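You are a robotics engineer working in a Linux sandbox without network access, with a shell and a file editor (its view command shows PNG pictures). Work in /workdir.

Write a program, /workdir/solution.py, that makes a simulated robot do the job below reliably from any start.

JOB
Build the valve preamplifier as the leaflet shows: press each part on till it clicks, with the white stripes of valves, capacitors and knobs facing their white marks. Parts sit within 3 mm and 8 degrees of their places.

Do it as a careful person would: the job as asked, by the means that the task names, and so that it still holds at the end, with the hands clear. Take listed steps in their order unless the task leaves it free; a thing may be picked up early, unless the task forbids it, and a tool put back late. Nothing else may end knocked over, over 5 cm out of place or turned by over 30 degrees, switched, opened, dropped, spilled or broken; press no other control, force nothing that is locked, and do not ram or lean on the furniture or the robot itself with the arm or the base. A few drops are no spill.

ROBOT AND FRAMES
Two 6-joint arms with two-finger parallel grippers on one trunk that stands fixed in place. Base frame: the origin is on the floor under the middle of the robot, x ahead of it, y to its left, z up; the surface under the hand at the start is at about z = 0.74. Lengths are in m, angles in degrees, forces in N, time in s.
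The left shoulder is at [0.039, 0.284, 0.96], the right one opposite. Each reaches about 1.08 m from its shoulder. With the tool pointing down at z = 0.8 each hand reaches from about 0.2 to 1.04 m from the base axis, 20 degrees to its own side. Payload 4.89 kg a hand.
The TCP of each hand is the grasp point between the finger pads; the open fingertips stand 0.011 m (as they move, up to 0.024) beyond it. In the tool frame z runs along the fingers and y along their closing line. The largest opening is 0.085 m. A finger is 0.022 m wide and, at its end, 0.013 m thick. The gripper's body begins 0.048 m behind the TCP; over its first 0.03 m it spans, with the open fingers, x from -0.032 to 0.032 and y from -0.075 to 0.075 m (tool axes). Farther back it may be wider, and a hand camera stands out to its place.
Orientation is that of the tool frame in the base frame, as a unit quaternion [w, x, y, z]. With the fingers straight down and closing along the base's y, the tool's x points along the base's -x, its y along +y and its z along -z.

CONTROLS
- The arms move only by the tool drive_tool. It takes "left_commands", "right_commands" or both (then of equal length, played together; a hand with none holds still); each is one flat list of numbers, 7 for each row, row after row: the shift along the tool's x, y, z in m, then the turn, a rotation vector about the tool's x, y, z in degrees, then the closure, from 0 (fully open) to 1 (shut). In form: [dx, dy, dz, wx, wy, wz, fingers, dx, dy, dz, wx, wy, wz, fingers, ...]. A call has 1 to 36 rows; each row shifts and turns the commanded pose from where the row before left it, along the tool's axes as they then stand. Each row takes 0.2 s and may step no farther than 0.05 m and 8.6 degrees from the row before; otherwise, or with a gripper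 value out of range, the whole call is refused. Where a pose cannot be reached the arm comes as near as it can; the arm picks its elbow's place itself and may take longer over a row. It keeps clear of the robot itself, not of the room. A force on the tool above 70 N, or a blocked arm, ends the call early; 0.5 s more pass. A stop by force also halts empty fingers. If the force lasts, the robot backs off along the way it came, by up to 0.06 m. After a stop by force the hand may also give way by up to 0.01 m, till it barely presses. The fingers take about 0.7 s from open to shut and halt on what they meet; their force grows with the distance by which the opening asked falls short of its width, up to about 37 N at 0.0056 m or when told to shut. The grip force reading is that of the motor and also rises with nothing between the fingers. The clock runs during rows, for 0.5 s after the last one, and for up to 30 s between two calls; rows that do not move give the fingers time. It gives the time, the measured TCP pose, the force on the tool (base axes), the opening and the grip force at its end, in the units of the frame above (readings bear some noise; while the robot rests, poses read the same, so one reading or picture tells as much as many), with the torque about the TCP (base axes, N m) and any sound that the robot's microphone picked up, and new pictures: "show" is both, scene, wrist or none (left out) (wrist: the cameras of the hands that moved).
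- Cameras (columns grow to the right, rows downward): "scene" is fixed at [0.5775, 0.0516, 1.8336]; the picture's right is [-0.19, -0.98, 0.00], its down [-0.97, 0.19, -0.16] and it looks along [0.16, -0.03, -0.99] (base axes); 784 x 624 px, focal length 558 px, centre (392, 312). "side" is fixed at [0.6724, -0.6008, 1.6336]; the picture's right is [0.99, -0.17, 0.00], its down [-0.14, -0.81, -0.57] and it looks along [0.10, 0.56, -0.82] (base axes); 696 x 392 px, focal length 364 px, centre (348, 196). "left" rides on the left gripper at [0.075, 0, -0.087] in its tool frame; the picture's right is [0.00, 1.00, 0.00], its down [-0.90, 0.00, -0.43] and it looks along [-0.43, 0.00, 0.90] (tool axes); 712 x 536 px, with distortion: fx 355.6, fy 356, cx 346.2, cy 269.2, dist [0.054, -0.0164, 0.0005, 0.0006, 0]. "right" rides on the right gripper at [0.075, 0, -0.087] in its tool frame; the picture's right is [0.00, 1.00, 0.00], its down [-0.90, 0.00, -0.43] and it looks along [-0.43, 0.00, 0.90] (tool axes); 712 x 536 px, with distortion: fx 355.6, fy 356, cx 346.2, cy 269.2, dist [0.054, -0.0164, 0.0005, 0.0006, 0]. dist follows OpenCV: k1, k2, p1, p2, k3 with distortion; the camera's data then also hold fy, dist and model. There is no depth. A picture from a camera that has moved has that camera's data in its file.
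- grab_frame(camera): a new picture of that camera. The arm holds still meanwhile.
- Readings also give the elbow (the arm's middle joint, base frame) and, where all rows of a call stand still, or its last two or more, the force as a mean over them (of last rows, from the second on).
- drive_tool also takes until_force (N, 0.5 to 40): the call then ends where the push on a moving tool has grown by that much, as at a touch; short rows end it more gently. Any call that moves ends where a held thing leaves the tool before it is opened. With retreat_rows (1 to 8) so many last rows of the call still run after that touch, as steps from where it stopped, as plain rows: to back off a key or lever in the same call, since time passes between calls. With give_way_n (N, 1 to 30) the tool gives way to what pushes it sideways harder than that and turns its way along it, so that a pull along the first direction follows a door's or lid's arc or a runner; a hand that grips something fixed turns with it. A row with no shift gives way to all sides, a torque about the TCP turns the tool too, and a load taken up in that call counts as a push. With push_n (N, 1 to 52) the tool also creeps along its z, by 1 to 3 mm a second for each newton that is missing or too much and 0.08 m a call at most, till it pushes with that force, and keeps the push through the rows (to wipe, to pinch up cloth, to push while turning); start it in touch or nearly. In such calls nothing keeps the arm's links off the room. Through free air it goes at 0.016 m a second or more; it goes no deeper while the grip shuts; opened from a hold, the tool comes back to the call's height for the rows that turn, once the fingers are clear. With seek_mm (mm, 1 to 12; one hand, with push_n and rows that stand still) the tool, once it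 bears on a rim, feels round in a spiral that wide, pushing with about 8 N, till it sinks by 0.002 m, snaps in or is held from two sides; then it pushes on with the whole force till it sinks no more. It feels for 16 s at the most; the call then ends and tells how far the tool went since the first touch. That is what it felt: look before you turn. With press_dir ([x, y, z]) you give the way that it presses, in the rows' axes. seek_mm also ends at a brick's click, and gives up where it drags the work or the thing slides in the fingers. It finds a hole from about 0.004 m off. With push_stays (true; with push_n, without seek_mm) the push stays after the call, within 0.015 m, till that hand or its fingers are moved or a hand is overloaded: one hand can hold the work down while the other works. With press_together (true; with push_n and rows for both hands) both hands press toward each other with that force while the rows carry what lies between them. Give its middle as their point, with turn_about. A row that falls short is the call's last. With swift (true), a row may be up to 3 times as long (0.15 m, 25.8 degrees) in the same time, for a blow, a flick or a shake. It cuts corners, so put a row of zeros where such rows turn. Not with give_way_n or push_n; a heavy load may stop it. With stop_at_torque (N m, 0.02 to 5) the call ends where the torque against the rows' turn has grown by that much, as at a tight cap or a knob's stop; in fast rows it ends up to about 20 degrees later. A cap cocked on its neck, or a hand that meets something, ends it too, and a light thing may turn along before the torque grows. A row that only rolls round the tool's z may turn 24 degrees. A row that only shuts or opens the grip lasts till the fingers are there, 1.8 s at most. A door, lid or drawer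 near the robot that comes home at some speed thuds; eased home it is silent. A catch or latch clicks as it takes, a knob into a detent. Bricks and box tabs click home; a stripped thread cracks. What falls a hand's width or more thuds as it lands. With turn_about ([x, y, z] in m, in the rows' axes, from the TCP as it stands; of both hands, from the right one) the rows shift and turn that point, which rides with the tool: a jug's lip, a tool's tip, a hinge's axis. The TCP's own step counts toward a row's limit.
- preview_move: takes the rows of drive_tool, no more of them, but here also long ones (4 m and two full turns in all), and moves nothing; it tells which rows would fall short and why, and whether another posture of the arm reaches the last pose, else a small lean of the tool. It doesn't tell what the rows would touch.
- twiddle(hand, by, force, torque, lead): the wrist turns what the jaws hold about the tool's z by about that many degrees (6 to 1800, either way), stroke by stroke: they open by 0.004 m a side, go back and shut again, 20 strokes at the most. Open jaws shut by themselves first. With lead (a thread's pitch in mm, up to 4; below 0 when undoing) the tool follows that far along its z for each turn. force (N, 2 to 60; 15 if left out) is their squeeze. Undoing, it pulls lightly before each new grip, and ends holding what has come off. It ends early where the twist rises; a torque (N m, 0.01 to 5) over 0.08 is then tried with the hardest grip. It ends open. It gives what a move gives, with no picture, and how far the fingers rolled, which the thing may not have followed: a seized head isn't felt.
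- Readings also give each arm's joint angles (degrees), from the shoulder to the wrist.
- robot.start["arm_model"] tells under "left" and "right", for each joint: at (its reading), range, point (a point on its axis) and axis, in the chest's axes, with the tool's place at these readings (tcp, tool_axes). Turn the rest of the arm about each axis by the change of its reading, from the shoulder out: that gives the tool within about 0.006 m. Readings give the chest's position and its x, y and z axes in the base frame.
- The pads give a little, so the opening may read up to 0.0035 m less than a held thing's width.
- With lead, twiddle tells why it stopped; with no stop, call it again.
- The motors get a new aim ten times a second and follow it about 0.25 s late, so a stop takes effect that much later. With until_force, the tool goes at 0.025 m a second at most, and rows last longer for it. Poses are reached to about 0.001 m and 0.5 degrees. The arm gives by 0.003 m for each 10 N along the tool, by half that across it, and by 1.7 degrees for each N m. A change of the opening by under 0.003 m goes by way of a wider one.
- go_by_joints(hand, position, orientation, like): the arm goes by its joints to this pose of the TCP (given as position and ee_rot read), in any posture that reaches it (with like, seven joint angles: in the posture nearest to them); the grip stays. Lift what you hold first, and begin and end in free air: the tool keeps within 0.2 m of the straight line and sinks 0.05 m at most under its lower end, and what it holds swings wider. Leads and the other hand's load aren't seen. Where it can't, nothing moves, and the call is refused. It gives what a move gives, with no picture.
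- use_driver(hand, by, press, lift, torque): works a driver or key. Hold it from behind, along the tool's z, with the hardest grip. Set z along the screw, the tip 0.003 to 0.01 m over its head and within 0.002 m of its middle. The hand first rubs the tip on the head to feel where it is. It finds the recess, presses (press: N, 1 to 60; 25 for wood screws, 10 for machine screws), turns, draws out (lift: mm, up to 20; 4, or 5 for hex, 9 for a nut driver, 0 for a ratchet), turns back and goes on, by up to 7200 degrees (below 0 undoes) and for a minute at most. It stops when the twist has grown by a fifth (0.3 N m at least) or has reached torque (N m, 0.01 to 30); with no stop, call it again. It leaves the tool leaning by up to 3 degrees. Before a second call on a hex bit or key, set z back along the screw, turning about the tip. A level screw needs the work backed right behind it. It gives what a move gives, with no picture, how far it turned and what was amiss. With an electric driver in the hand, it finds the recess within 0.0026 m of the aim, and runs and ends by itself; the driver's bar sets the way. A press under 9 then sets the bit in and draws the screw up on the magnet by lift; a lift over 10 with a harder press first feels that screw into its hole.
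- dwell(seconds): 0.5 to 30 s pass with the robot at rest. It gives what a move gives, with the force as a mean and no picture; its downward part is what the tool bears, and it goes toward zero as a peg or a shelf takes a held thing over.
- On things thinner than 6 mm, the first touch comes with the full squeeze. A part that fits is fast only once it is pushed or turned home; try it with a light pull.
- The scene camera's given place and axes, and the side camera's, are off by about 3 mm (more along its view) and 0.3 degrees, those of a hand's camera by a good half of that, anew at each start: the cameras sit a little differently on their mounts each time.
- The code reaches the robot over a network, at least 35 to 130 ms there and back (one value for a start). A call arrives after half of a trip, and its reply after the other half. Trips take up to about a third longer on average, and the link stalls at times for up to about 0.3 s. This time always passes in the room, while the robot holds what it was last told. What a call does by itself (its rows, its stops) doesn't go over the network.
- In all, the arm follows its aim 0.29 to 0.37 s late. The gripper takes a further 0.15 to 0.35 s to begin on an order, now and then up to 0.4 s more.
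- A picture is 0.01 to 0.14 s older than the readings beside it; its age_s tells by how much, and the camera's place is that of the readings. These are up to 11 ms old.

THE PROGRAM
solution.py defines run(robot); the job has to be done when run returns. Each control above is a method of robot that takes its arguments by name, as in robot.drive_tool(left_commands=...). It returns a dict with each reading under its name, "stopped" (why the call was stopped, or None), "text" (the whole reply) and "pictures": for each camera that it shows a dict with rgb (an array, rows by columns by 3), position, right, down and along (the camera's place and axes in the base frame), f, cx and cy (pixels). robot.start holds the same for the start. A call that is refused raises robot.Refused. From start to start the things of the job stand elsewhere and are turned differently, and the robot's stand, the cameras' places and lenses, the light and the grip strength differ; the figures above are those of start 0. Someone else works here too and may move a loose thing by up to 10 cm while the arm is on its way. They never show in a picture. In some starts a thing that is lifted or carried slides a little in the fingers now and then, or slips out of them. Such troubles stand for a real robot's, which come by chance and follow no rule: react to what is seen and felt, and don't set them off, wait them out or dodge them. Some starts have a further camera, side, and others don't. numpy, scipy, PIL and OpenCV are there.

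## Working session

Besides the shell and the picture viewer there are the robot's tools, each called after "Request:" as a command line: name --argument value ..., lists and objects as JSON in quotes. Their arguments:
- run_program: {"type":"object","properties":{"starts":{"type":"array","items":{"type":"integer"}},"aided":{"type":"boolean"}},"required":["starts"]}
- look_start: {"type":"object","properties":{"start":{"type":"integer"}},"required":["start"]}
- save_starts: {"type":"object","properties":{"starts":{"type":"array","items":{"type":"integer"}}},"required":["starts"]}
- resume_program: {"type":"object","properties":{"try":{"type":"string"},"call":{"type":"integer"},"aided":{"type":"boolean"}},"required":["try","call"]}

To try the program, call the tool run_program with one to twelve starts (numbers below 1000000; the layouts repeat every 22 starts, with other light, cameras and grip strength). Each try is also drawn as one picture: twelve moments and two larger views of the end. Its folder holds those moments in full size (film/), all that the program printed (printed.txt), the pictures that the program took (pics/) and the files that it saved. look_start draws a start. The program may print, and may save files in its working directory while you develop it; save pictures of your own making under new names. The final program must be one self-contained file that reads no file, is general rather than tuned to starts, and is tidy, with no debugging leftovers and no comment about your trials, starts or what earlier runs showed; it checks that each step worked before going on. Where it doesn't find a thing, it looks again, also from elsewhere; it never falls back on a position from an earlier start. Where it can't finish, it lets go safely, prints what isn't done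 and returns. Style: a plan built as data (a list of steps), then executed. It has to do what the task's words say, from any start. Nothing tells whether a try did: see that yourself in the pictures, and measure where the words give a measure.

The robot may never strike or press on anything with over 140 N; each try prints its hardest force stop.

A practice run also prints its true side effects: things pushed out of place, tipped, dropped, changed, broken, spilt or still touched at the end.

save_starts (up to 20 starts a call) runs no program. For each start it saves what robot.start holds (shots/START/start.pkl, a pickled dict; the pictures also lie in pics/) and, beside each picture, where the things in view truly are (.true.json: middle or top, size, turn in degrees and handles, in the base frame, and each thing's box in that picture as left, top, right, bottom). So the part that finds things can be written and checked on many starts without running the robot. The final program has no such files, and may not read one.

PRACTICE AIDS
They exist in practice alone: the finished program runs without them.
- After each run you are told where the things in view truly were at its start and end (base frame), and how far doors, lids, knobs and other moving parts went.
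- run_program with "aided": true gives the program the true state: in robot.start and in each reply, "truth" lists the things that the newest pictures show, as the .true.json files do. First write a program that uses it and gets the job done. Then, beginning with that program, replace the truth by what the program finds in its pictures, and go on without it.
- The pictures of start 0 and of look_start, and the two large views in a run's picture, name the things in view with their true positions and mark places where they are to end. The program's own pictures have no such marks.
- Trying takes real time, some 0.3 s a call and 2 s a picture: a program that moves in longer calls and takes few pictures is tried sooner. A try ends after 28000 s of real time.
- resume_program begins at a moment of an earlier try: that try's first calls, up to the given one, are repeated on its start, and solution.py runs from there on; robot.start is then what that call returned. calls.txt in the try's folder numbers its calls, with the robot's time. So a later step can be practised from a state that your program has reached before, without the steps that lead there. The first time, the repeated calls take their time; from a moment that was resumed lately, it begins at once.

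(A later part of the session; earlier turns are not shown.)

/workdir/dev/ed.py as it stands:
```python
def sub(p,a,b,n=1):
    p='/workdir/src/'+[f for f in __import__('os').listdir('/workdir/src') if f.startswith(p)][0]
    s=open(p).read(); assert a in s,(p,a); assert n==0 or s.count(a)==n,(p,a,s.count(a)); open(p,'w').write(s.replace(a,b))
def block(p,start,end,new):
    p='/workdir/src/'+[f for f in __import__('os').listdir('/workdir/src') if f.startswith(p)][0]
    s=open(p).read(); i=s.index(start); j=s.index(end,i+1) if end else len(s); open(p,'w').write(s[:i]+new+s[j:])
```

```bash
cd /workdir; cat src/s1_head.py src/s7_arm.py src/s8_builder.py
```

```text
"""Builds the valve preamplifier as its leaflet shows.

PLAN lists the leaflet's steps. For each one the robot finds a loose part, looks at it
closely, plans a grip that suits both the part's place and its seat (by way of a resting
place where no single grip does), carries it over, presses it home and checks the result.

Poses are 4 x 4 matrices; lengths are in m, angles in degrees, forces in N. A part's frame
lies in the middle of its body's underside, with z up its axis and x toward its white
stripe. The chassis's frame lies on the table, with x to its right and y to its back.
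"""
import itertools
import re
from dataclasses import dataclass, field, replace
from functools import lru_cache

import cv2
import numpy as np
from scipy.optimize import least_squares
from scipy.spatial.transform import Rotation


# ------------------------------------------------------------------ the kit and the plan

@dataclass(frozen=True)
class Kind:
    name: str
    colour: str
    half: tuple            # half the body's size along x and y
    height: float
    pins: float = 0.0      # how far the pins stand out below the body
    entry: float = 0.0     # height over its seat at which it begins to engage
    grips: tuple = ()      # (height on the axis, depth behind the fingertips, cost)
    is_round: bool = True
    is_marked: bool = True
    second_colour: str = 'grey'
    play: float = 7.0      # by how much it may be turned and still find its holes


VALVE = Kind('valve', 'dark', (0.015, 0.015), 0.070, 0.011, 0.011,
             ((0.017, 0.009, 0.0), (0.042, 0.015, 0.3), (0.030, 0.004, 1.5)))
SHIELD = Kind('shield', 'copper', (0.0218, 0.0218), 0.068, 0.0, 0.0135,
              ((0.054, 0.014, 0.0), (0.061, 0.008, 0.5), (0.034, 0.010, 1.5)),
              is_marked=False, second_colour='shade')
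INPUT = Kind('green transformer', 'green', (0.0187, 0.0227), 0.058, 0.011, 0.011,
             ((0.037, 0.015, 0.0), (0.048, 0.010, 0.5), (0.029, 0.008, 1.0)), is_round=False, is_marked=False)
OUTPUT = replace(INPUT, name='yellow transformer', colour='yellow')
CAPACITOR = Kind('capacitor', 'blue', (0.0132, 0.0132), 0.042, 0.011, 0.011,
                 ((0.026, 0.015, 0.0), (0.030, 0.008, 0.7), (0.024, 0.003, 1.5), (0.021, 0.0, 2.0)), play=12.0)
BLACK_KNOB = Kind('black knob', 'dark', (0.017, 0.017), 0.020, 0.0, 0.012,
                  ((0.014, 0.009, 0.0), (0.0165, 0.008, 0.3), (0.013, 0.002, 1.5)))
RED_KNOB = replace(BLACK_KNOB, name='red knob', colour='red', half=(0.013, 0.013))
KNOBS, TRANSFORMERS = (RED_KNOB, BLACK_KNOB), (INPUT, OUTPUT)
LIGHTLY_LATCHED = (SHIELD, CAPACITOR, *KNOBS)
KINDS = (CAPACITOR, INPUT, OUTPUT, RED_KNOB, SHIELD, BLACK_KNOB, VALVE)

CHASSIS = Kind('chassis', 'steel', (0.150, 0.090), 0.055, is_round=False)
BOARD = Kind('board', 'teak', (0.138, 0.068), 0.016, is_round=False)
LEAFLET = Kind('leaflet', 'paper', (0.210, 0.149), 0.004, is_round=False)
LEAFLET_LEAN = 60.0

DECK, SOCKET_TOP = CHASSIS.height, 0.0685
BACK_ROW, MIDDLE_ROW, FRONT_ROW = 0.0521, -0.0039, -0.0557
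FRONT, BACK = -90.0, 90.0
BOARD_HOLES = ((-0.1052, 0.036, 0.009), (-0.0348, 0.036, 0.009), (0.0451, 0.036, 0.0145),
               (-0.1052, -0.036, 0.011), (-0.0348, -0.036, 0.011), (0.0355, -0.036, 0.011),
               (0.1085, -0.036, 0.0145))


@dataclass(frozen=True)
class Step:
    name: str
    kind: Kind
    seat: tuple            # where the part's frame ends, in the chassis's frame
    faces: float           # where its stripe then points
    after: str = ''        # a step that this one would make impossible


PLAN = [
    Step('valve V2', VALVE, (0.0, BACK_ROW, SOCKET_TOP), FRONT),
    Step('valve V1', VALVE, (-0.058, BACK_ROW, SOCKET_TOP), FRONT),
    Step('valve V3', VALVE, (0.058, BACK_ROW, SOCKET_TOP), FRONT),
    Step('shield V2', SHIELD, (0.0, BACK_ROW, DECK), FRONT, after='valve V2'),
    Step('shield V1', SHIELD, (-0.058, BACK_ROW, DECK), FRONT, after='valve V1'),
    Step('shield V3', SHIELD, (0.058, BACK_ROW, DECK), FRONT, after='valve V3'),
    Step('transformer INPUT', INPUT, (-0.118, BACK_ROW, SOCKET_TOP), FRONT),
    Step('transformer OUTPUT', OUTPUT, (0.118, BACK_ROW, SOCKET_TOP), FRONT),
    Step('left capacitor', CAPACITOR, (-0.088, MIDDLE_ROW, SOCKET_TOP), FRONT),
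    Step('right capacitor', CAPACITOR, (0.088, MIDDLE_ROW, SOCKET_TOP), FRONT),
    Step('knob BASS', RED_KNOB, (-0.040, FRONT_ROW, DECK + 0.002), BACK),
    Step('knob TREBLE', RED_KNOB, (0.040, FRONT_ROW, DECK + 0.002), BACK),
    Step('knob GAIN', BLACK_KNOB, (-0.112, FRONT_ROW, DECK + 0.002), BACK),
    Step('knob LEVEL', BLACK_KNOB, (0.112, FRONT_ROW, DECK + 0.002), BACK),
]

TABLE, TABLE_HALF = 0.74, (0.32, 0.72)     # its height, and half of the size that matters
CLOSE = 0.30               # a look from nearer than this is good enough to grip by
X, Y, Z = np.eye(3)


class Setback(Exception):
    """Something did not go as planned; the robot takes stock and tries again."""


class Impasse(Exception):
    """Trying again would not help."""


# ------------------------------------------------------------------ driving an arm

STRIDE, SWIVEL, MOST_ROWS = 0.046, 8.0, 36       # the most that a row shifts and turns, and rows to a call
TOUCH, PULL = 4.0, 9.0                           # the forces at which a guarded move and a light pull end
GIVE = 0.0007                                    # how far the arm gives for each newton that it presses with


def paced(effort):
    """Shares of a way, one for each row, that begin and end gently; 'effort' is its length in full rows."""
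    count = int(np.ceil(effort)) + 2
    speeds = np.minimum(np.minimum(np.arange(count) + 1, count - np.arange(count)), 3)
    return np.cumsum(speeds) / speeds.sum()


def between(start, goal, shares):
    """Poses on the straight way from one pose to another."""
    twist = Rotation.from_matrix(start[:3, :3].T @ goal[:3, :3]).as_rotvec()
    return pose_at(start[:3, 3] + shares[:, None] * (goal[:3, 3] - start[:3, 3]),
                   start[:3, :3] @ Rotation.from_rotvec(shares[:, None] * twist).as_matrix())


def effort_of(start, goal):
    return np.max(np.array(difference(start, goal)) / (STRIDE, SWIVEL))


class Arm:
    """One arm with its gripper and its camera."""

    def __init__(self, robot, hand):
        self.robot, self.hand = robot, hand
        self.mount = self.wood = None          # what is known of its camera
        self.leg = self.load = None            # the carry that it is on, and the part's pose in the tool's frame
        self.has_clicked = False
        self.pops = []                         # the tool's pose and width each time that a part was heard to pop loose
        self.read(robot.start)
        self.opening = self.width

    def read(self, reply):
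        w, x, y, z = reply[f'{self.hand}_ee_rot']
        self.pose = pose_at(reply[f'{self.hand}_position'], Rotation.from_quat([x, y, z, w]).as_matrix())
        self.joints = np.delete(reply[f'{self.hand}_joint angles'], 2)
        self.width, self.force = reply[f'{self.hand}_width'], np.array(reply[f'{self.hand}_contact_force'])
        self.stop = reply.get('stopped') or ''
        for sound in re.findall('snap|click|pop', str(reply.get('heard'))):
            self.has_clicked = sound != 'pop'
            if sound == 'pop':
                self.pops.append((self.pose, self.width))

    @property
    def is_parked(self):
        return difference(self.pose, parking(self.hand))[0] < 0.02

    def follow(self, poses, **options):
        """Drives the tool through the poses, a row to each; tells whether it went all the way."""
        steps = inverse(np.array([self.pose, *poses[:-1]])) @ poses
        closure = np.clip(1.0 - self.opening / FULL_OPENING, 0.0, 1.0)
        rows = np.c_[steps[:, :3, 3], Rotation.from_matrix(steps[:, :3, :3]).as_rotvec(degrees=True), np.full(len(steps), closure)]
        for first in range(0, len(rows), MOST_ROWS):
            reply = self.robot.drive_tool(**{f'{self.hand}_commands': rows[first:first + MOST_ROWS].ravel().tolist()}, **options)
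            self.read(reply)
            if self.stop:
                return False
        return True

    def glide(self, goal, **options):
        """Moves the tool straight to a pose; tells whether it went all the way."""
        return self.follow(between(self.pose, goal, paced(effort_of(self.pose, goal))), **options)

    def feel_along(self, goal, force=TOUCH):
        """Moves slowly to a pose, or till the tool touches something."""
        count = int(np.ceil(max(2.0 * effort_of(self.pose, goal), 1.0)))
        self.follow(between(self.pose, goal, np.arange(1, count + 1) / count), until_force=force)

    def come_down(self, goal):
        """Feels its way down to a pose from right above it; tells whether it got there."""
        above = shifted(goal, (self.pose[2, 3] - goal[2, 3]) * Z)
        if np.any(np.array(difference(self.pose, above)) > (0.0025, 3.0)):
            self.glide(above)
        self.feel_along(goal)
        return self.pose[2, 3] - goal[2, 3] < (0.003 if self.stop else 0.007)

    def rise(self):
        self.glide(shifted(self.pose, HOVER * Z))

    def settle(self, goal):
        """Takes out what is left of a move's error."""
        for _ in range(3):
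            if np.all(np.array(difference(self.pose, goal)) < (0.0009, 0.6)):
                break
            self.follow([goal])

    def travel(self, goal, solids):
        """Moves through free air, round the solids."""
        load = self.leg and Thing(self.leg.part.kind, self.load).skin(0.02)
        path = plan_path(self.hand, self.pose, goal, max(self.width, self.opening), solids, load)
        tools = forward_kinematics(self.hand, path)[0]
        efforts = np.cumsum([0.0] + [effort_of(*pair) + 1e-6 for pair in zip(tools, tools[1:])])
        joints = np.stack([np.interp(paced(efforts[-1]) * efforts[-1], efforts, column) for column in path.T], axis=1)
        has_arrived = self.follow([*forward_kinematics(self.hand, joints)[0], goal])
        if not has_arrived or np.any(np.array(difference(self.pose, goal)) > (0.008, 3.0)):
            raise Setback(f'the {self.hand} arm was stopped on its way')

    def set_opening(self, opening):
        self.opening = opening
        self.follow([self.pose])

    def is_closed_on(self, grip):
        return -0.0045 < self.width - grip.width < 0.003

    def height_over(self, place):
        """How far above a place the held part is, unless it has slid in the fingers."""
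        return (self.pose @ self.load)[2, 3] - place[2, 3]

    def push_home(self, force):
        """Presses straight down, feeling round for the hole; tells whether the part has found it."""
        self.follow([self.pose], push_n=force, seek_mm=5.0, press_dir=(-self.pose[2, :3]).tolist())
        return self.has_clicked or 'it sank' in self.stop

    def bear_down(self, force, depth):
        """Presses a part that has found its hole straight down by a depth, and eases off again."""
        goal = shifted(self.pose, -(depth + GIVE * force) * Z)
        self.feel_along(goal, force)
        if not self.stop:
            self.follow([self.pose] * 3)
            self.glide(shifted(self.pose, 0.85 * (self.pose[2, 3] - goal[2, 3]) * Z))

    def draw_out(self, height):
        """Lifts the gripped part with no more than a light pull; tells whether it came."""
        self.follow([self.pose] * 3)
        return self.glide(shifted(self.pose, height * Z), until_force=PULL + max(self.force[2], 0.0)) or self.width < 0.01

    def look(self):
        picture = self.robot.grab_frame(camera=self.hand)['pictures'][self.hand]
        wood, share = wood_colour(picture['rgb'])
        if share > 0.1 or self.wood is None:
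            self.wood = wood
        view = View(picture, np.zeros(6) if self.mount is None else self.mount, self.wood)
        view.screens = gripper_solids(self.pose, self.width)
        return view
# ------------------------------------------------------------------ doing the job

ATTEMPTS, MOST_MOVES, MOST_LOOKS, MOST_REDOS = 12, 16, 4, 3
MOST_SLIDE = 0.032         # how much lower than it was gripped a part may come to hang
SWEEP = [(x, y) for row, y in enumerate(np.linspace(0.5, -0.6, 6)) for x in (0.70, 0.95)[::(-1) ** row]]


class Builder:
    """Carries out the plan."""

    def __init__(self, robot):
        self.robot, self.bench = robot, Bench()
        self.arms = {hand: Arm(robot, hand) for hand in SIDES}
        self.scene_mount, self.scene_axes = np.zeros(6), np.eye(3)
        self.jammed = []           # the steps whose part is stuck short of its seat
        self.redone = []

    def build(self, plan):
        agenda = plan * 2 if self.persist(self.prepare) else []     # a step that fails in its turn gets a second chance
        while agenda:
            step = agenda.pop(0)
            if step not in self.bench.done and step.after in ('', *(done.name for done in self.bench.done)):
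                self.persist(self.fit, step)
                agenda[:0] = self.popped_steps()
        self.persist(self.park)
        left = [step.name for step in plan if step not in self.bench.done or step in self.jammed]
        print('Not done: ' + ', '.join(left) if left else 'The preamplifier is built.')

    def persist(self, task, *arguments):
        """Does a task; after a setback it frees the hands, takes stock and tries again. Tells whether it worked."""
        for attempt in range(ATTEMPTS):
            try:
                if attempt:
                    self.survey()
                task(*arguments)
                return True
            except (Setback, Impasse, self.robot.Refused) as trouble:
                print(f'Setback: {trouble}')
                for arm in self.arms.values():
                    self.let_go(arm)
                if isinstance(trouble, Impasse):
                    break
        return False

    def popped_steps(self):
        """The steps to do again at once, since their part may be one that was heard to pop loose."""
        steps = []
        for arm in self.arms.values():
            while arm.pops:
                steps += self.bench.loosen(*arm.pops.pop())
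        if steps:
            print('Setback: a part popped loose; pressing on again: ' + ', '.join(step.name for step in steps))
        self.redone += steps
        return [step for step in steps if self.redone.count(step) <= MOST_REDOS]

    # -------------------------------------------------------------- moving about

    def park(self, but=None):
        for hand, arm in self.arms.items():
            if hand != but and not arm.is_parked:
                arm.travel(parking(hand), self.bench.solids())

    def go(self, hand, tool, opening=0.0):
        """Brings a hand to a pose, with the other one out of the way."""
        self.park(but=hand)
        arm = self.arms[hand]
        if not arm.leg:
            arm.opening = opening
        arm.travel(tool, self.bench.solids())
        return arm

    # -------------------------------------------------------------- looking
< truncated lines 319-330 >
...']['scene'], self.scene_mount)
        self.scene_axes = view.pose[:3, :3]
        self.bench.find_furnishings(view)
        if not self.bench.chassis:
            raise Setback('the chassis is not in sight')
        self.bench.observe(view, is_thorough=True)

    def look_down_on(self, hand, target, distance, roll=0.0):
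        """A steep view of a point, with the wrist rolled about so far."""
        tools, joints, eyes = look_poses(hand, target, (distance,), self.bench.solids())
        if not len(tools):
            raise Setback(f'the {hand} hand cannot get a view')
        costs = np.abs(joints[:, 5] - roll) + 2.0 * np.abs(angle_between(eyes - target, Z) - 20.0) + 0.3 * np.abs(joints[:, 4] - 90.0)
        return self.go(hand, tools[costs.argmin()], FULL_OPENING).look()

    def calibrate(self, hand):
        """Works out how a hand's camera sits on its mount, and where the chassis is, from three looks at it."""
        bench, chassis = self.bench, self.bench.chassis
        views = [self.look_down_on(hand, chassis.pose[:3, 3] + DECK * Z, 0.22, roll * SIDES[hand]) for roll in (-110.0, 0.0, 110.0)]
        pose, mount = fit_chassis(views, chassis.pose, bench.solids(chassis), reach=0.016)
        if pose is None:
            bench.chassis = None
            raise Setback('the print on the chassis is not where it should be')
        self.arms[hand].mount = mount
        if chassis.seen_from > CLOSE:
            error = pose[:3, 3] - chassis.pose[:3, 3]
            self.scene_mount[:3] += error @ self.scene_axes
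            for thing in (bench.board, bench.leaflet, *bench.loose):
                if thing and thing.seen_from > 0.5:
                    thing.pose = shifted(thing.pose, error)
        chassis.pose, chassis.seen_from = pose, 0.22
        for view in views:
            bench.observe(view)

    def locate_chassis(self, view, hand):
        """Brings the chassis's pose up to date, where a hand's view shows enough of its print."""
        chassis, solids = self.bench.chassis, self.bench.solids(self.bench.chassis)
        if landmarks_in_sight(view, chassis.pose, solids).sum() >= 15:
            pose = fit_chassis([view], chassis.pose, solids, self.arms[hand].mount, 0.004 if chassis.seen_from < CLOSE else 0.016)[0]
            chassis.seen_from = np.inf if pose is None else 0.22
            if pose is None:
                raise Setback('the chassis is not where it was')
            chassis.pose = pose

    def inspect(self, part):
        """Looks at a part from close by till its place, its stance, its top and its stripe are known, or no look helps."""
        for _ in range(2 * MOST_LOOKS):
            if part not in self.bench.loose or len(part.looks) >= MOST_LOOKS or part.is_known:
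                break
            look = plan_look(self.bench, part, {hand: (arm.joints, not arm.is_parked) for hand, arm in self.arms.items()})
            if not look:
                break
            hand, tool, eye = look
            part.looks.append(eye)
            self.bench.observe(self.go(hand, tool, FULL_OPENING).look())
        if part.blank_sides and not part.knows_face:
            part.pose = spun(part.pose, bearing(unseen_sides(part).sum(axis=0) + 0.01 * Y))

    def find(self, kind):
        """The loose parts of a kind, once every loose part has been inspected; searches the table where there is none."""
        for place in (None, None, *SWEEP, None):
            for _ in range(MOST_LOOKS):
                parts = list(self.bench.loose)
                for part in sorted(parts, key=lambda part: -part.centre[1]):
                    self.inspect(part)
                if parts == self.bench.loose:
                    break
            if self.bench.loose_of(kind):
                return self.bench.loose_of(kind)
            if place:
                self.bench.observe(self.look_down_on(nearer_hand(place), np.array([*place, TABLE]), 0.30), is_thorough=True)
            else:
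                self.survey()
        raise Impasse(f'no {kind.name} is to be found')

    # -------------------------------------------------------------- handling the parts

    def fit(self, step):
        """Brings a part to its seat, in as many carries as that takes."""
        if self.bench.chassis.seen_from > CLOSE:
            middle = self.bench.chassis.pose[:3, 3] + DECK * Z
            self.locate_chassis(self.look_down_on(nearer_hand(middle), middle, 0.22), nearer_hand(middle))
        for _ in range(MOST_MOVES):
            if step in self.bench.done:
                return
            if self.bench.board and np.isinf(self.bench.board.seen_from):
                self.survey()
            move = choose_move(self.bench, self.find(step.kind), step)
            try:
                if isinstance(move, Nudge):
                    self.nudge(move)
                elif self.pick(move):
                    self.deliver(self.arms[move.hand], step)
            except Setback:
                move.part.setbacks += 1
                self.bench.upset.add(move.part.kind)
                raise
        raise Setback(f'{step.name} takes too many moves')

    def approach(self, part, hand, tool, opening):
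        """Brings a hand over a tool pose that is meant for a part; tells whether the part is still where it was."""
        planned = part.pose
        self.bench.observe(self.go(hand, shifted(tool, HOVER * Z), opening).look())
        return part in self.bench.loose and np.all(np.array(difference(planned, part.pose)) < (0.006, 8.0))

    def nudge(self, nudge):
        """Pushes a part along with the shut fingers; where it ends is then found by looking."""
        arm, part, planned, heading = self.arms[nudge.hand], nudge.part, nudge.part.centre, unit(nudge.way)
        if self.approach(part, nudge.hand, nudge.tool, 0.0):
            part.nudges += 1
            tool = shifted(nudge.tool, (part.centre - planned) * [1.0, 1.0, 0.0])
            if arm.come_down(tool):
                arm.feel_along(shifted(tool, nudge.way + RUN_UP * heading))
                part.pose = shifted(part.pose, max((arm.pose - tool)[:3, 3] @ heading - RUN_UP, 0.0) * heading)
                arm.glide(shifted(arm.pose, -RUN_UP * heading))
            part.forget()
            self.bench.upset.add(part.kind)
            arm.rise()

    def pick(self, leg):
        """Grips the leg's part and lifts it; tells False where the plan turns out to hold no longer."""
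        bench, arm, part, grip = self.bench, self.arms[leg.hand], leg.part, leg.grip
        if (not self.approach(part, leg.hand, part.pose @ grip.tool, grip.opening) or (leg.is_last and not part.knows_face)
                or not is_accessible(leg.hand, part.pose @ grip.tool, grip, bench.solids(part))):
            return False
        arm.has_clicked, tool = False, part.pose @ grip.tool
        is_down = arm.come_down(tool)
        if is_down:
            arm.settle(tool)
            arm.set_opening(0.0)
        if not (is_down and arm.is_closed_on(grip)):
            arm.set_opening(max(grip.opening, arm.width + SLACK * is_down))
            part.forget()
            part.snags.append(tool)
            raise Setback(f'the fingers did not {"close on" if is_down else "get down to"} the {part.kind.name}')
        arm.leg, arm.load = leg, pose_at(local(arm.pose, tool[:3, 3]) * [1.0, 0.0, 1.0]) @ inverse(grip.tool)
        bench.loose.remove(part)
        bench.held = part
        for step in bench.open_steps(part.kind):
            if length(bench.seat(step)[:3, 3] - part.pose[:3, 3]) < 0.02 and part.is_upright:
                has_come = arm.draw_out(0.015)
                arm.pops.clear()
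                if not has_come:
                    self.coax(arm, bench.seat(step))
                    self.finish(arm, step)
                    return False
        arm.rise()
        return True

    def deliver(self, arm, step):
        """Carries the held part to its leg's goal, which moves along with the chassis or the board under it."""
        bench, leg, kind = self.bench, arm.leg, arm.leg.part.kind
        self.carry(arm, leg.goal)
        view = arm.look()
        angle = turn_in_hand(view, kind, arm.pose @ arm.load) if leg.is_last and kind in KNOBS else 0.0
        view.screens += Thing(kind, arm.pose @ arm.load).solids()
        base = next((slab for slab in bench.slabs() if slab.is_under(leg.goal[:3, 3])), None)
        before = base and base.pose
        bench.observe(view)
        if leg.is_last:
            self.locate_chassis(view, arm.hand)
        elif base and np.isinf(base.seen_from):
            raise Setback(f'the {base.kind.name} is not where it was')
        goal = base.pose @ inverse(before) @ leg.goal if base else leg.goal
        if abs(angle) > 4.0:
            arm.load = spun(arm.load, angle)
            if not is_accessible(arm.hand, goal @ inverse(arm.load), leg.grip, bench.solids()):
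                raise Setback(f'the {kind.name} has turned in the fingers')
        if leg.is_last:
            self.press(arm, goal, step)
        elif self.put_down(arm, goal):
            self.leave(arm, goal)
        else:
            raise Setback(f'the {kind.name} does not come to rest')

    def carry(self, arm, goal):
        if arm.is_closed_on(arm.leg.grip):
            self.go(arm.hand, shifted(goal @ inverse(arm.load), HOVER * Z))
        if not arm.is_closed_on(arm.leg.grip):
            raise Setback(f'the {arm.leg.part.kind.name} has left the fingers')

    def lower(self, arm, goal, entry=0.011):
        """Brings the held part down on a place till it touches; tells how far above the place it then is."""
        tool = goal @ inverse(arm.load)
        if arm.come_down(shifted(tool, (entry + 0.003) * Z)):
            arm.settle(shifted(tool, (entry + 0.003) * Z))
            arm.feel_along(shifted(tool, -0.012 * Z))
        return arm.height_over(goal)

    def put_down(self, arm, goal):
        """Lowers the held part on a resting place, feeling for a hole where there is one; tells whether it rests there."""
        height = self.lower(arm, goal)
        if arm.leg.part.kind.pins and goal[2, 2] > 0.98 and self.bench.board and self.bench.board.is_under(goal[:3, 3]):
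            if 0.005 < height < 0.020:
                arm.push_home(8.0)
            return abs(arm.height_over(goal)) < 0.007
        return -0.010 < height < MOST_SLIDE

    def press(self, arm, seat, step):
        """Presses the held part on till it clicks. Where it does not, it is drawn out and tried beside the seat, or turned."""
        arm.has_clicked, kind, leg = False, step.kind, arm.leg
        turned = [spun(seat, count * kind.play) for count in (1, -1, 2, -2) if kind.pins]
        beside = [shifted(seat, offset) for offset in 0.0025 * radial([0.0, 120.0, 240.0])]
        for aim in (seat, beside[0], *turned[:2], *beside[1:], *turned[2:]):
            if aim is not seat and not is_accessible(arm.hand, aim @ inverse(arm.load), leg.grip, self.bench.solids()):
                continue
            height = self.lower(arm, aim, kind.entry)
            if height > kind.entry + MOST_SLIDE or not arm.is_closed_on(leg.grip):
                break
            has_sunk = arm.has_clicked or (kind is SHIELD and height < 0.003) or arm.push_home(18.0)
            if has_sunk or arm.height_over(seat) < min(height, kind.entry) - 0.003 or height < kind.entry - 0.004:
                self.coax(arm, seat)
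            height = arm.height_over(seat)
            arm.load = inverse(arm.pose) @ shifted(arm.pose @ arm.load, max(-height, 0.0) * Z)
            if arm.has_clicked or not arm.draw_out(max(kind.entry - max(height, 0.0), 0.0) + 0.004):
                return self.finish(arm, step)
            if kind is SHIELD and height < 0.003:
                # A shield looks the same from both ends, but clicks only with its foot down.
                arm.load, leg.part.pose = flipped(SHIELD, arm.load), flipped(SHIELD, leg.part.pose)
                break
        self.bench.chassis.seen_from = np.inf
        raise Setback(f'{step.name} did not click')

    def coax(self, arm, seat):
        """Presses harder on a part that is halfway in, and gives it slack to right itself."""
        grip = arm.leg.grip
        for attempt, force in enumerate((20.0, 30.0, 28.0)):
            if arm.has_clicked or not arm.is_closed_on(grip) or arm.height_over(seat) < -0.004:
                break
            if attempt:
                arm.set_opening(grip.width + 0.005)
                arm.set_opening(0.0)
            if attempt == 1:
                arm.push_home(force)
            else:
                arm.bear_down(force, arm.height_over(seat))

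    def finish(self, arm, step):
        """Lets go of a part that is fast on its seat."""
        if not arm.has_clicked:
            print(f'{step.name} holds against a pull, but no click was heard')
        if not arm.has_clicked and arm.height_over(self.bench.seat(step)) > 0.005:
            self.jammed.append(step)
        elif step.kind in KNOBS:
            self.line_up(arm, step)
        self.bench.done.append(step)
        self.release(arm)

    def line_up(self, arm, step):
        """Turns a seated knob till its pointer faces its mark."""
        seat = self.bench.seat(step)
        for _ in range(3):
            angle = turn_in_hand(arm.look(), step.kind, seat)
            tool = twisted(arm.pose, np.r_[np.zeros(5), -np.radians(angle)], seat[:3, 3])
            if not 3.5 < abs(angle) < 30.0 or not is_accessible(arm.hand, tool, arm.leg.grip, self.bench.solids()):
                break
            arm.glide(tool, stop_at_torque=0.6)

    def leave(self, arm, goal):
        """Leaves the held part where it has come to rest."""
        part = arm.leg.part
        part.pose = shifted(goal, ((arm.pose @ arm.load)[:3, 3] - goal[:3, 3]) * [1.0, 1.0, 0.0])
        part.looks, part.blank_sides, part.spread = [], [], 0.002 ** 2 * np.eye(2)
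        if arm.leg.grip.is_awkward:
            part.forget()
        self.bench.loose.append(part)
        self.release(arm)

    def release(self, arm):
        arm.set_opening(arm.leg.grip.opening)
        arm.leg = self.bench.held = None
        arm.rise()

    def let_go(self, arm):
        """Frees a hand after a setback: a part that it still holds goes back to where it came from."""
        if arm.pose[2, 3] < TABLE + 0.18:
            arm.rise()
        for _ in range(ATTEMPTS):
            if not arm.leg or arm.width < 0.01:
                break
            part = arm.leg.part
            try:
                self.go(arm.hand, shifted(part.pose @ inverse(arm.load), HOVER * Z))
            except Setback:
                continue
            self.put_down(arm, part.pose)
            self.leave(arm, part.pose)
            part.forget()
        if arm.leg and arm.width < 0.01:
            arm.leg = self.bench.held = None


def nearer_hand(place):
    return 'left' if place[1] > 0.0 else 'right'


def run(robot):
    Builder(robot).build(PLAN)
```

```bash
cd /workdir; cat dev/build.py dev/lg.sh dev/debug.py
```

```text
import glob,sys
text='\n\n'.join(open(f).read().strip('\n')+'\n' for f in sorted(glob.glob('/workdir/src/s*.py')))
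if len(sys.argv)>1:
    text+='\n\n_FIRST,_LAST=%s,%s\n'%tuple((sys.argv[2:]+['0','14'][len(sys.argv)-2:])[:2])+open('/workdir/dev/debug.py').read()
open('/workdir/solution.py','w').write(text); compile(text,'solution.py','exec'); print(text.count('\n'),'lines')
#!/bin/bash
# anomalies of a try's log, with the leg that they belong to
f=/workdir/runs/$(printf %03d $1)_start$2/log.txt
echo "== $2"
awk '/ cost /{leg=$0; shown=0; next} /seated|push ok snap|calib|seen 1[34] missing|as was asked snap|^real|unknown: \[\]/{next} /lowered/{low=$0; next} /  state /{next} /   chassis/{next} {if(!shown&&leg)print leg; shown=1; if(low&&/push|Setback/)print low; low=""; print}' $f | sed 's/the fingers //; s/  */ /g' | cut -c1-${W:-150} | uniq | head -${3:-60}
# ---- development logger (never part of the final program)
import pickle as _pk, time as _tm, traceback as _tb
_MOST=10; _LOG=[]; _T0=_tm.time(); _ST={'n':0,'clock':0,'truth':[],'b':None,'pic':None,'tsim':0.}
_NM={'valve':'valve','shield':'valve shield','green transformer':'transformer','yellow transformer':'transformer','capacitor':'capacitor','black knob':'large knob','red knob':'small knob'}
def _r(a,k=1000,d=1): return (np.asarray(a)*k).round(d).tolist()
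import builtins as _bi
_F=open('log.txt','w')
def print(*a):
    _bi.print(*a,file=_F,flush=True)
    if a and str(a[0]).startswith(('Not done','The pre','aborted','real','Traceback')): _bi.print(*a)
def _p(*a): print('%3d %5.0f'%(_ST['n'],_ST['clock']),*a)
def _snap(b):
    f=lambda t: t and dict(kind=t.kind.name,pose=t.pose.copy(),seen_from=t.seen_from,knows_top=t.knows_top,knows_face=t.knows_face,blank_sides=list(t.blank_sides),looks=list(t.looks),setbacks=t.setbacks,spread=t.spread,certainty=t.certainty)
    return dict(chassis=f(b.chassis),board=f(b.board),leaflet=f(b.leaflet),held=f(b.held),loose=[f(t) for t in b.loose],done=[s.name for s in b.done],table=b.table and b.table.pose,upset=[k.name for k in b.upset],clutter=[(c.pose,c.half) for c in b.clutter])
def _err(kind,pose):
    c=apply(pose,[0,0,(kind.height-kind.pins)/2]); T=[t for t in _ST['truth'] if t['name']==_NM[kind.name]]
    if not T: return ''
    t=min(T,key=lambda t:length(c-t['centre']))
    if length(c-t['centre'])>.04: return 'notruth'
    return 'err%s yaw%.0f tilt%.0f/%.0f'%(_r(c-t['centre'],1000,0),wrapped(bearing(pose[:3,0])-t['yaw']-(90 if 'knob' in kind.name else -90)),angle_between(pose[:3,2],Z),t['tilt'])
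class _Robot:
    def __init__(s,r): s.r=r; s.start=r.start; s.Refused=r.Refused
    def drive_tool(s,**k):
        t=_tm.time(); x=s.r.drive_tool(**k); _ST['tsim']+=_tm.time()-t; _ST['n']+=1; _ST['clock']=x['clock']; h='left' if 'left_commands' in k else 'right'
        if (x['stopped'] and 'changed by as much' not in x['stopped']) or x.get('heard') or 'push_n' in k:
            _p('   ',h[0],'push' if 'push_n' in k else '',(x['stopped'] or '').split(':',1)[-1].split(';')[0][:90].replace(' it sank and bears again, or is held from two sides','ok'),x.get('heard') or '','F',x[h+'_contact_force'],'w',x[h+'_width'],*[l.split(':')[1] for l in x['text'].split('\n') if 'since the first touch' in l])
        return x
    def grab_frame(s,camera):
        t=_tm.time(); x=s.r.grab_frame(camera=camera); _ST['tsim']+=_tm.time()-t; _ST['n']+=1; _ST['truth']=x.get('truth') or []
        B=_ST['b']; a=B.arms.get(camera)
        _LOG.append(dict(n=_ST['n'],camera=camera,meta={k:v for k,v in x['pictures'][camera].items() if k!='rgb'},truth=_ST['truth'],bench=_snap(B.bench),by=[f.name for f in _tb.extract_stack()[-4:-1]],
            arm=a and dict(pose=a.pose,width=a.width,mount=a.mount,wood=a.wood,load=a.load if a.leg else None),scene_mount=B.scene_mount.copy()))
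        return x
def _wrap(owner,name,before=None,after=None):
    f=owner[name] if isinstance(owner,dict) else getattr(owner,name)
    def g(*a,**k):
        c=before and before(*a,**k); out=f(*a,**k)
        if after: after(out,c,*a,**k)
        return out
    owner.__setitem__(name,g) if isinstance(owner,dict) else setattr(owner,name,g)
def _d(t): return '%s%s%s'%(t.kind.name,_r(t.centre,1,3),'' if t.is_upright else 'L')
def _obs(out,old,b,view,**k):
    ch=['-'+_d(t) for t in old if t not in b.loose]+['+'+_d(t) for t in b.loose if t not in old]
    if ch: _p('  seen',*(ch if len(ch)<8 else [len(ch),'missing',[k.name for k in KINDS if b.missing(k)>0]]))
_wrap(Bench,'observe',lambda b,*a,**k:list(b.loose),_obs)
_wrap(Builder,'calibrate',None,lambda o,c,B,h:_p('calib',h,_r(B.arms[h].mount),_r(B.bench.chassis.pose[:2,3],1,4),round(float(bearing(B.bench.chassis.pose[:3,0])),2)))
def _first(b,p,st):
    if not _ST.get('f'): _ST['f']=1; _p('prepared; unknown:',[(_d(t),t.knows_top,t.knows_face) for t in b.loose if not t.is_known])
_wrap(globals(),'choose_move',_first)
_wrap(Arm,'draw_out',None,lambda o,c,a,h:_p('   draw out',round(h,4),o,a.force))
def _knob(B,a,st):
    if _KNOB and a.has_clicked and st.kind in KNOBS and st.name in ('knob BASS','knob GAIN'):
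        seat=B.bench.seat(st); p0=a.pose
        for d in (0,12,0):
            a.glide(twisted(p0,np.r_[np.zeros(5),np.radians(d)],seat[:3,3]),**(dict(stop_at_torque=.3) if d else {})); v=a.look()
            _p('   knob test',d,a.stop[:60],'seen %.1f'%turn_in_hand(v,st.kind,seat),_err(st.kind,seat))
_KNOB=False
_wrap(Builder,'finish',_knob)
def _mv(l,c,b,p,s):
    if isinstance(l,Nudge): return _p(s.name+':',_d(l.part),l.hand,'NUDGE lean %.0f'%angle_between(l.tool[:3,2],-Z),'axis %.0f'%bearing(l.part.pose[:3,2]),'way',_r(l.way),'cost 0')
    _p(s.name+':',_d(l.part),l.hand,'tilt %.0f'%angle_between(l.grip.tool[:3,2],-Z),'h %.0f'%(1000*l.grip.tool[2,3]),'w %.0f'%(1000*l.grip.width),'seat' if l.is_last else 'to %s%s'%(_r(l.goal[:3,3],1,3),'' if l.goal[2,2]>.9 else 'L'),'cost %.1f'%l.cost)
_wrap(globals(),'choose_move',None,_mv)
def _nd(o,c,B,n):
    B.arms[n.hand].look(); _p('   nudged, expect',_d(n.part),'truth',[(t['centre'],t['yaw'],t['tilt']) for t in _ST['truth'] if t['name']==_NM[n.part.kind.name] and length(n.part.centre-t['centre'])<.2])
_wrap(Builder,'nudge',None,_nd)
_FORCE=False; _wm=worthwhile_moves
def worthwhile_moves(bench,parts,step):
    for p in parts if _FORCE else ():
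        if p.is_lying and p.nudges==0 and p.centre[0]<1.0:
            p.nudges+=1; r=np.random.default_rng(int(p.centre[0]*1e6)); sol=bench.solids(p); skin=np.vstack([s.skin(.008) for s in p.solids()])
            for h in radial(bearing(p.pose[:3,2])+r.permutation(4)*90.):
                d=r.choice([.03,.06]); tools=push_starts(p,skin,h,r.choice([.007,.012,.016]))
                if min(s.distance(skin+f*h).min() for s in sol for f in (d/2,d,d+.03))<.005 or bench.table.distance(p.centre+d*h)>-.1 and h[0]<0: continue
                c=np.array([access_costs(a,tools,0.,0.,sol,p.solids())+access_costs(a,shifted(tools,(d+.005)*h),0.,0.,sol,[]) for a in SIDES])
                if np.isfinite(c.min()):
                    a,i=np.unravel_index(c.argmin(),c.shape); yield Nudge(p,list(SIDES)[a],tools[i],d*h)
    yield from _wm(bench,parts,step)
def _loc(o,c,B,view,hand):
    p=B.bench.chassis.pose; a=B.arms[hand]
    if length(p[:2,3]-c[:2,3])>.0018: _p('   chassis',_r(p[:2,3]-c[:2,3]),'%.2f'%wrapped(bearing(p[:3,0])-bearing(c[:3,0])),'n',landmarks_in_sight(view,p,B.bench.solids(B.bench.chassis)).sum())
_wrap(Builder,'locate_chassis',lambda B,*a:B.bench.chassis.pose,_loc)
_wrap(Builder,'lower',lambda B,a,*r:_err(a.leg.part.kind,a.pose@a.load),lambda o,c,B,a,*r:_p('   lowered %.1f'%(1000*o),c))
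def _rel(B,a):
    if a.leg.part not in B.bench.loose: _p('   seated',_r((a.pose@a.load)[:3,3]-B.bench.seat(B.bench.done[-1])[:3,3]))
_wrap(Builder,'release',_rel)
_wrap(globals(),'turn_in_hand',None,lambda o,c,*a:abs(o)>3 and _p('   turned in hand %.1f'%o))
def _bd(o,c,b,v):
    if b.board and c<np.inf and b.board.seen_from==np.inf: _p('   board lost')
_wrap(Bench,'revisit_board',lambda b,v:b.board and b.board.seen_from,_bd)
class _Abort(Exception): pass
def _lg(B,a):
    if a.hand=='left':
        _ST['sb']=_ST.get('sb',0)+1; _p('   state',[(h[0],_r(x.pose[:3,3],1,3),_r(x.joints,1,0),x.width) for h,x in B.arms.items() if not x.is_parked])
        if _ST['sb']>_MOST: raise _Abort()
_wrap(Builder,'let_go',_lg)
def _sweep(B,h,t,d,*a):
    if d==.30:
        _ST['sw']=_ST.get('sw',0)+1
        if _ST['sw']>12: raise _Abort()
_wrap(Builder,'look_down_on',_sweep)
def run(robot):
    B=_ST['b']=Builder(_Robot(robot))
    try: B.build(PLAN[_FIRST:_LAST])
    except _Abort: print('aborted by the logger')
    except Exception: print(_tb.format_exc()[-1500:])
    print('real %.0f in robot calls %.0f pictures %d'%(_tm.time()-_T0,_ST['tsim'],len(_LOG)))
    _pk.dump(_LOG,open('log.pkl','wb'))
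_wrap(Bench,'loosen',None,lambda o,c,*a:_p('   LOOSENED',[s.name for s in o]))
_wrap(Arm,'bear_down',lambda a,*r:a.pose[:3,3].copy(),lambda o,c,a,f,d:_p('   bore down',f,'depth %.1f'%(1000*d),'went',_r(a.pose[:3,3]-c),a.force,a.has_clicked,bool(a.stop)))
```

```bash
cd /workdir; python3 - <<'E'
import sys; sys.path.insert(0,'/workdir/dev')
from ed import *
sub('s1','''place where no single grip does), carries it over, presses it home and checks the result.
''','''place where no single grip does), carries it over, presses it home and checks the result.
A part that no grip reaches is first nudged into the open; one that is moved, slips out of
the fingers or pops loose is looked for and fitted again.
''')
E
python3 dev/build.py; python3 -m pyflakes solution.py 2>/dev/null | head; grep -n "truth\|open(\|pickle\|debug" solution.py | head; cp solution.py /tmp/final_v16.py
```

```text
2389 lines
```

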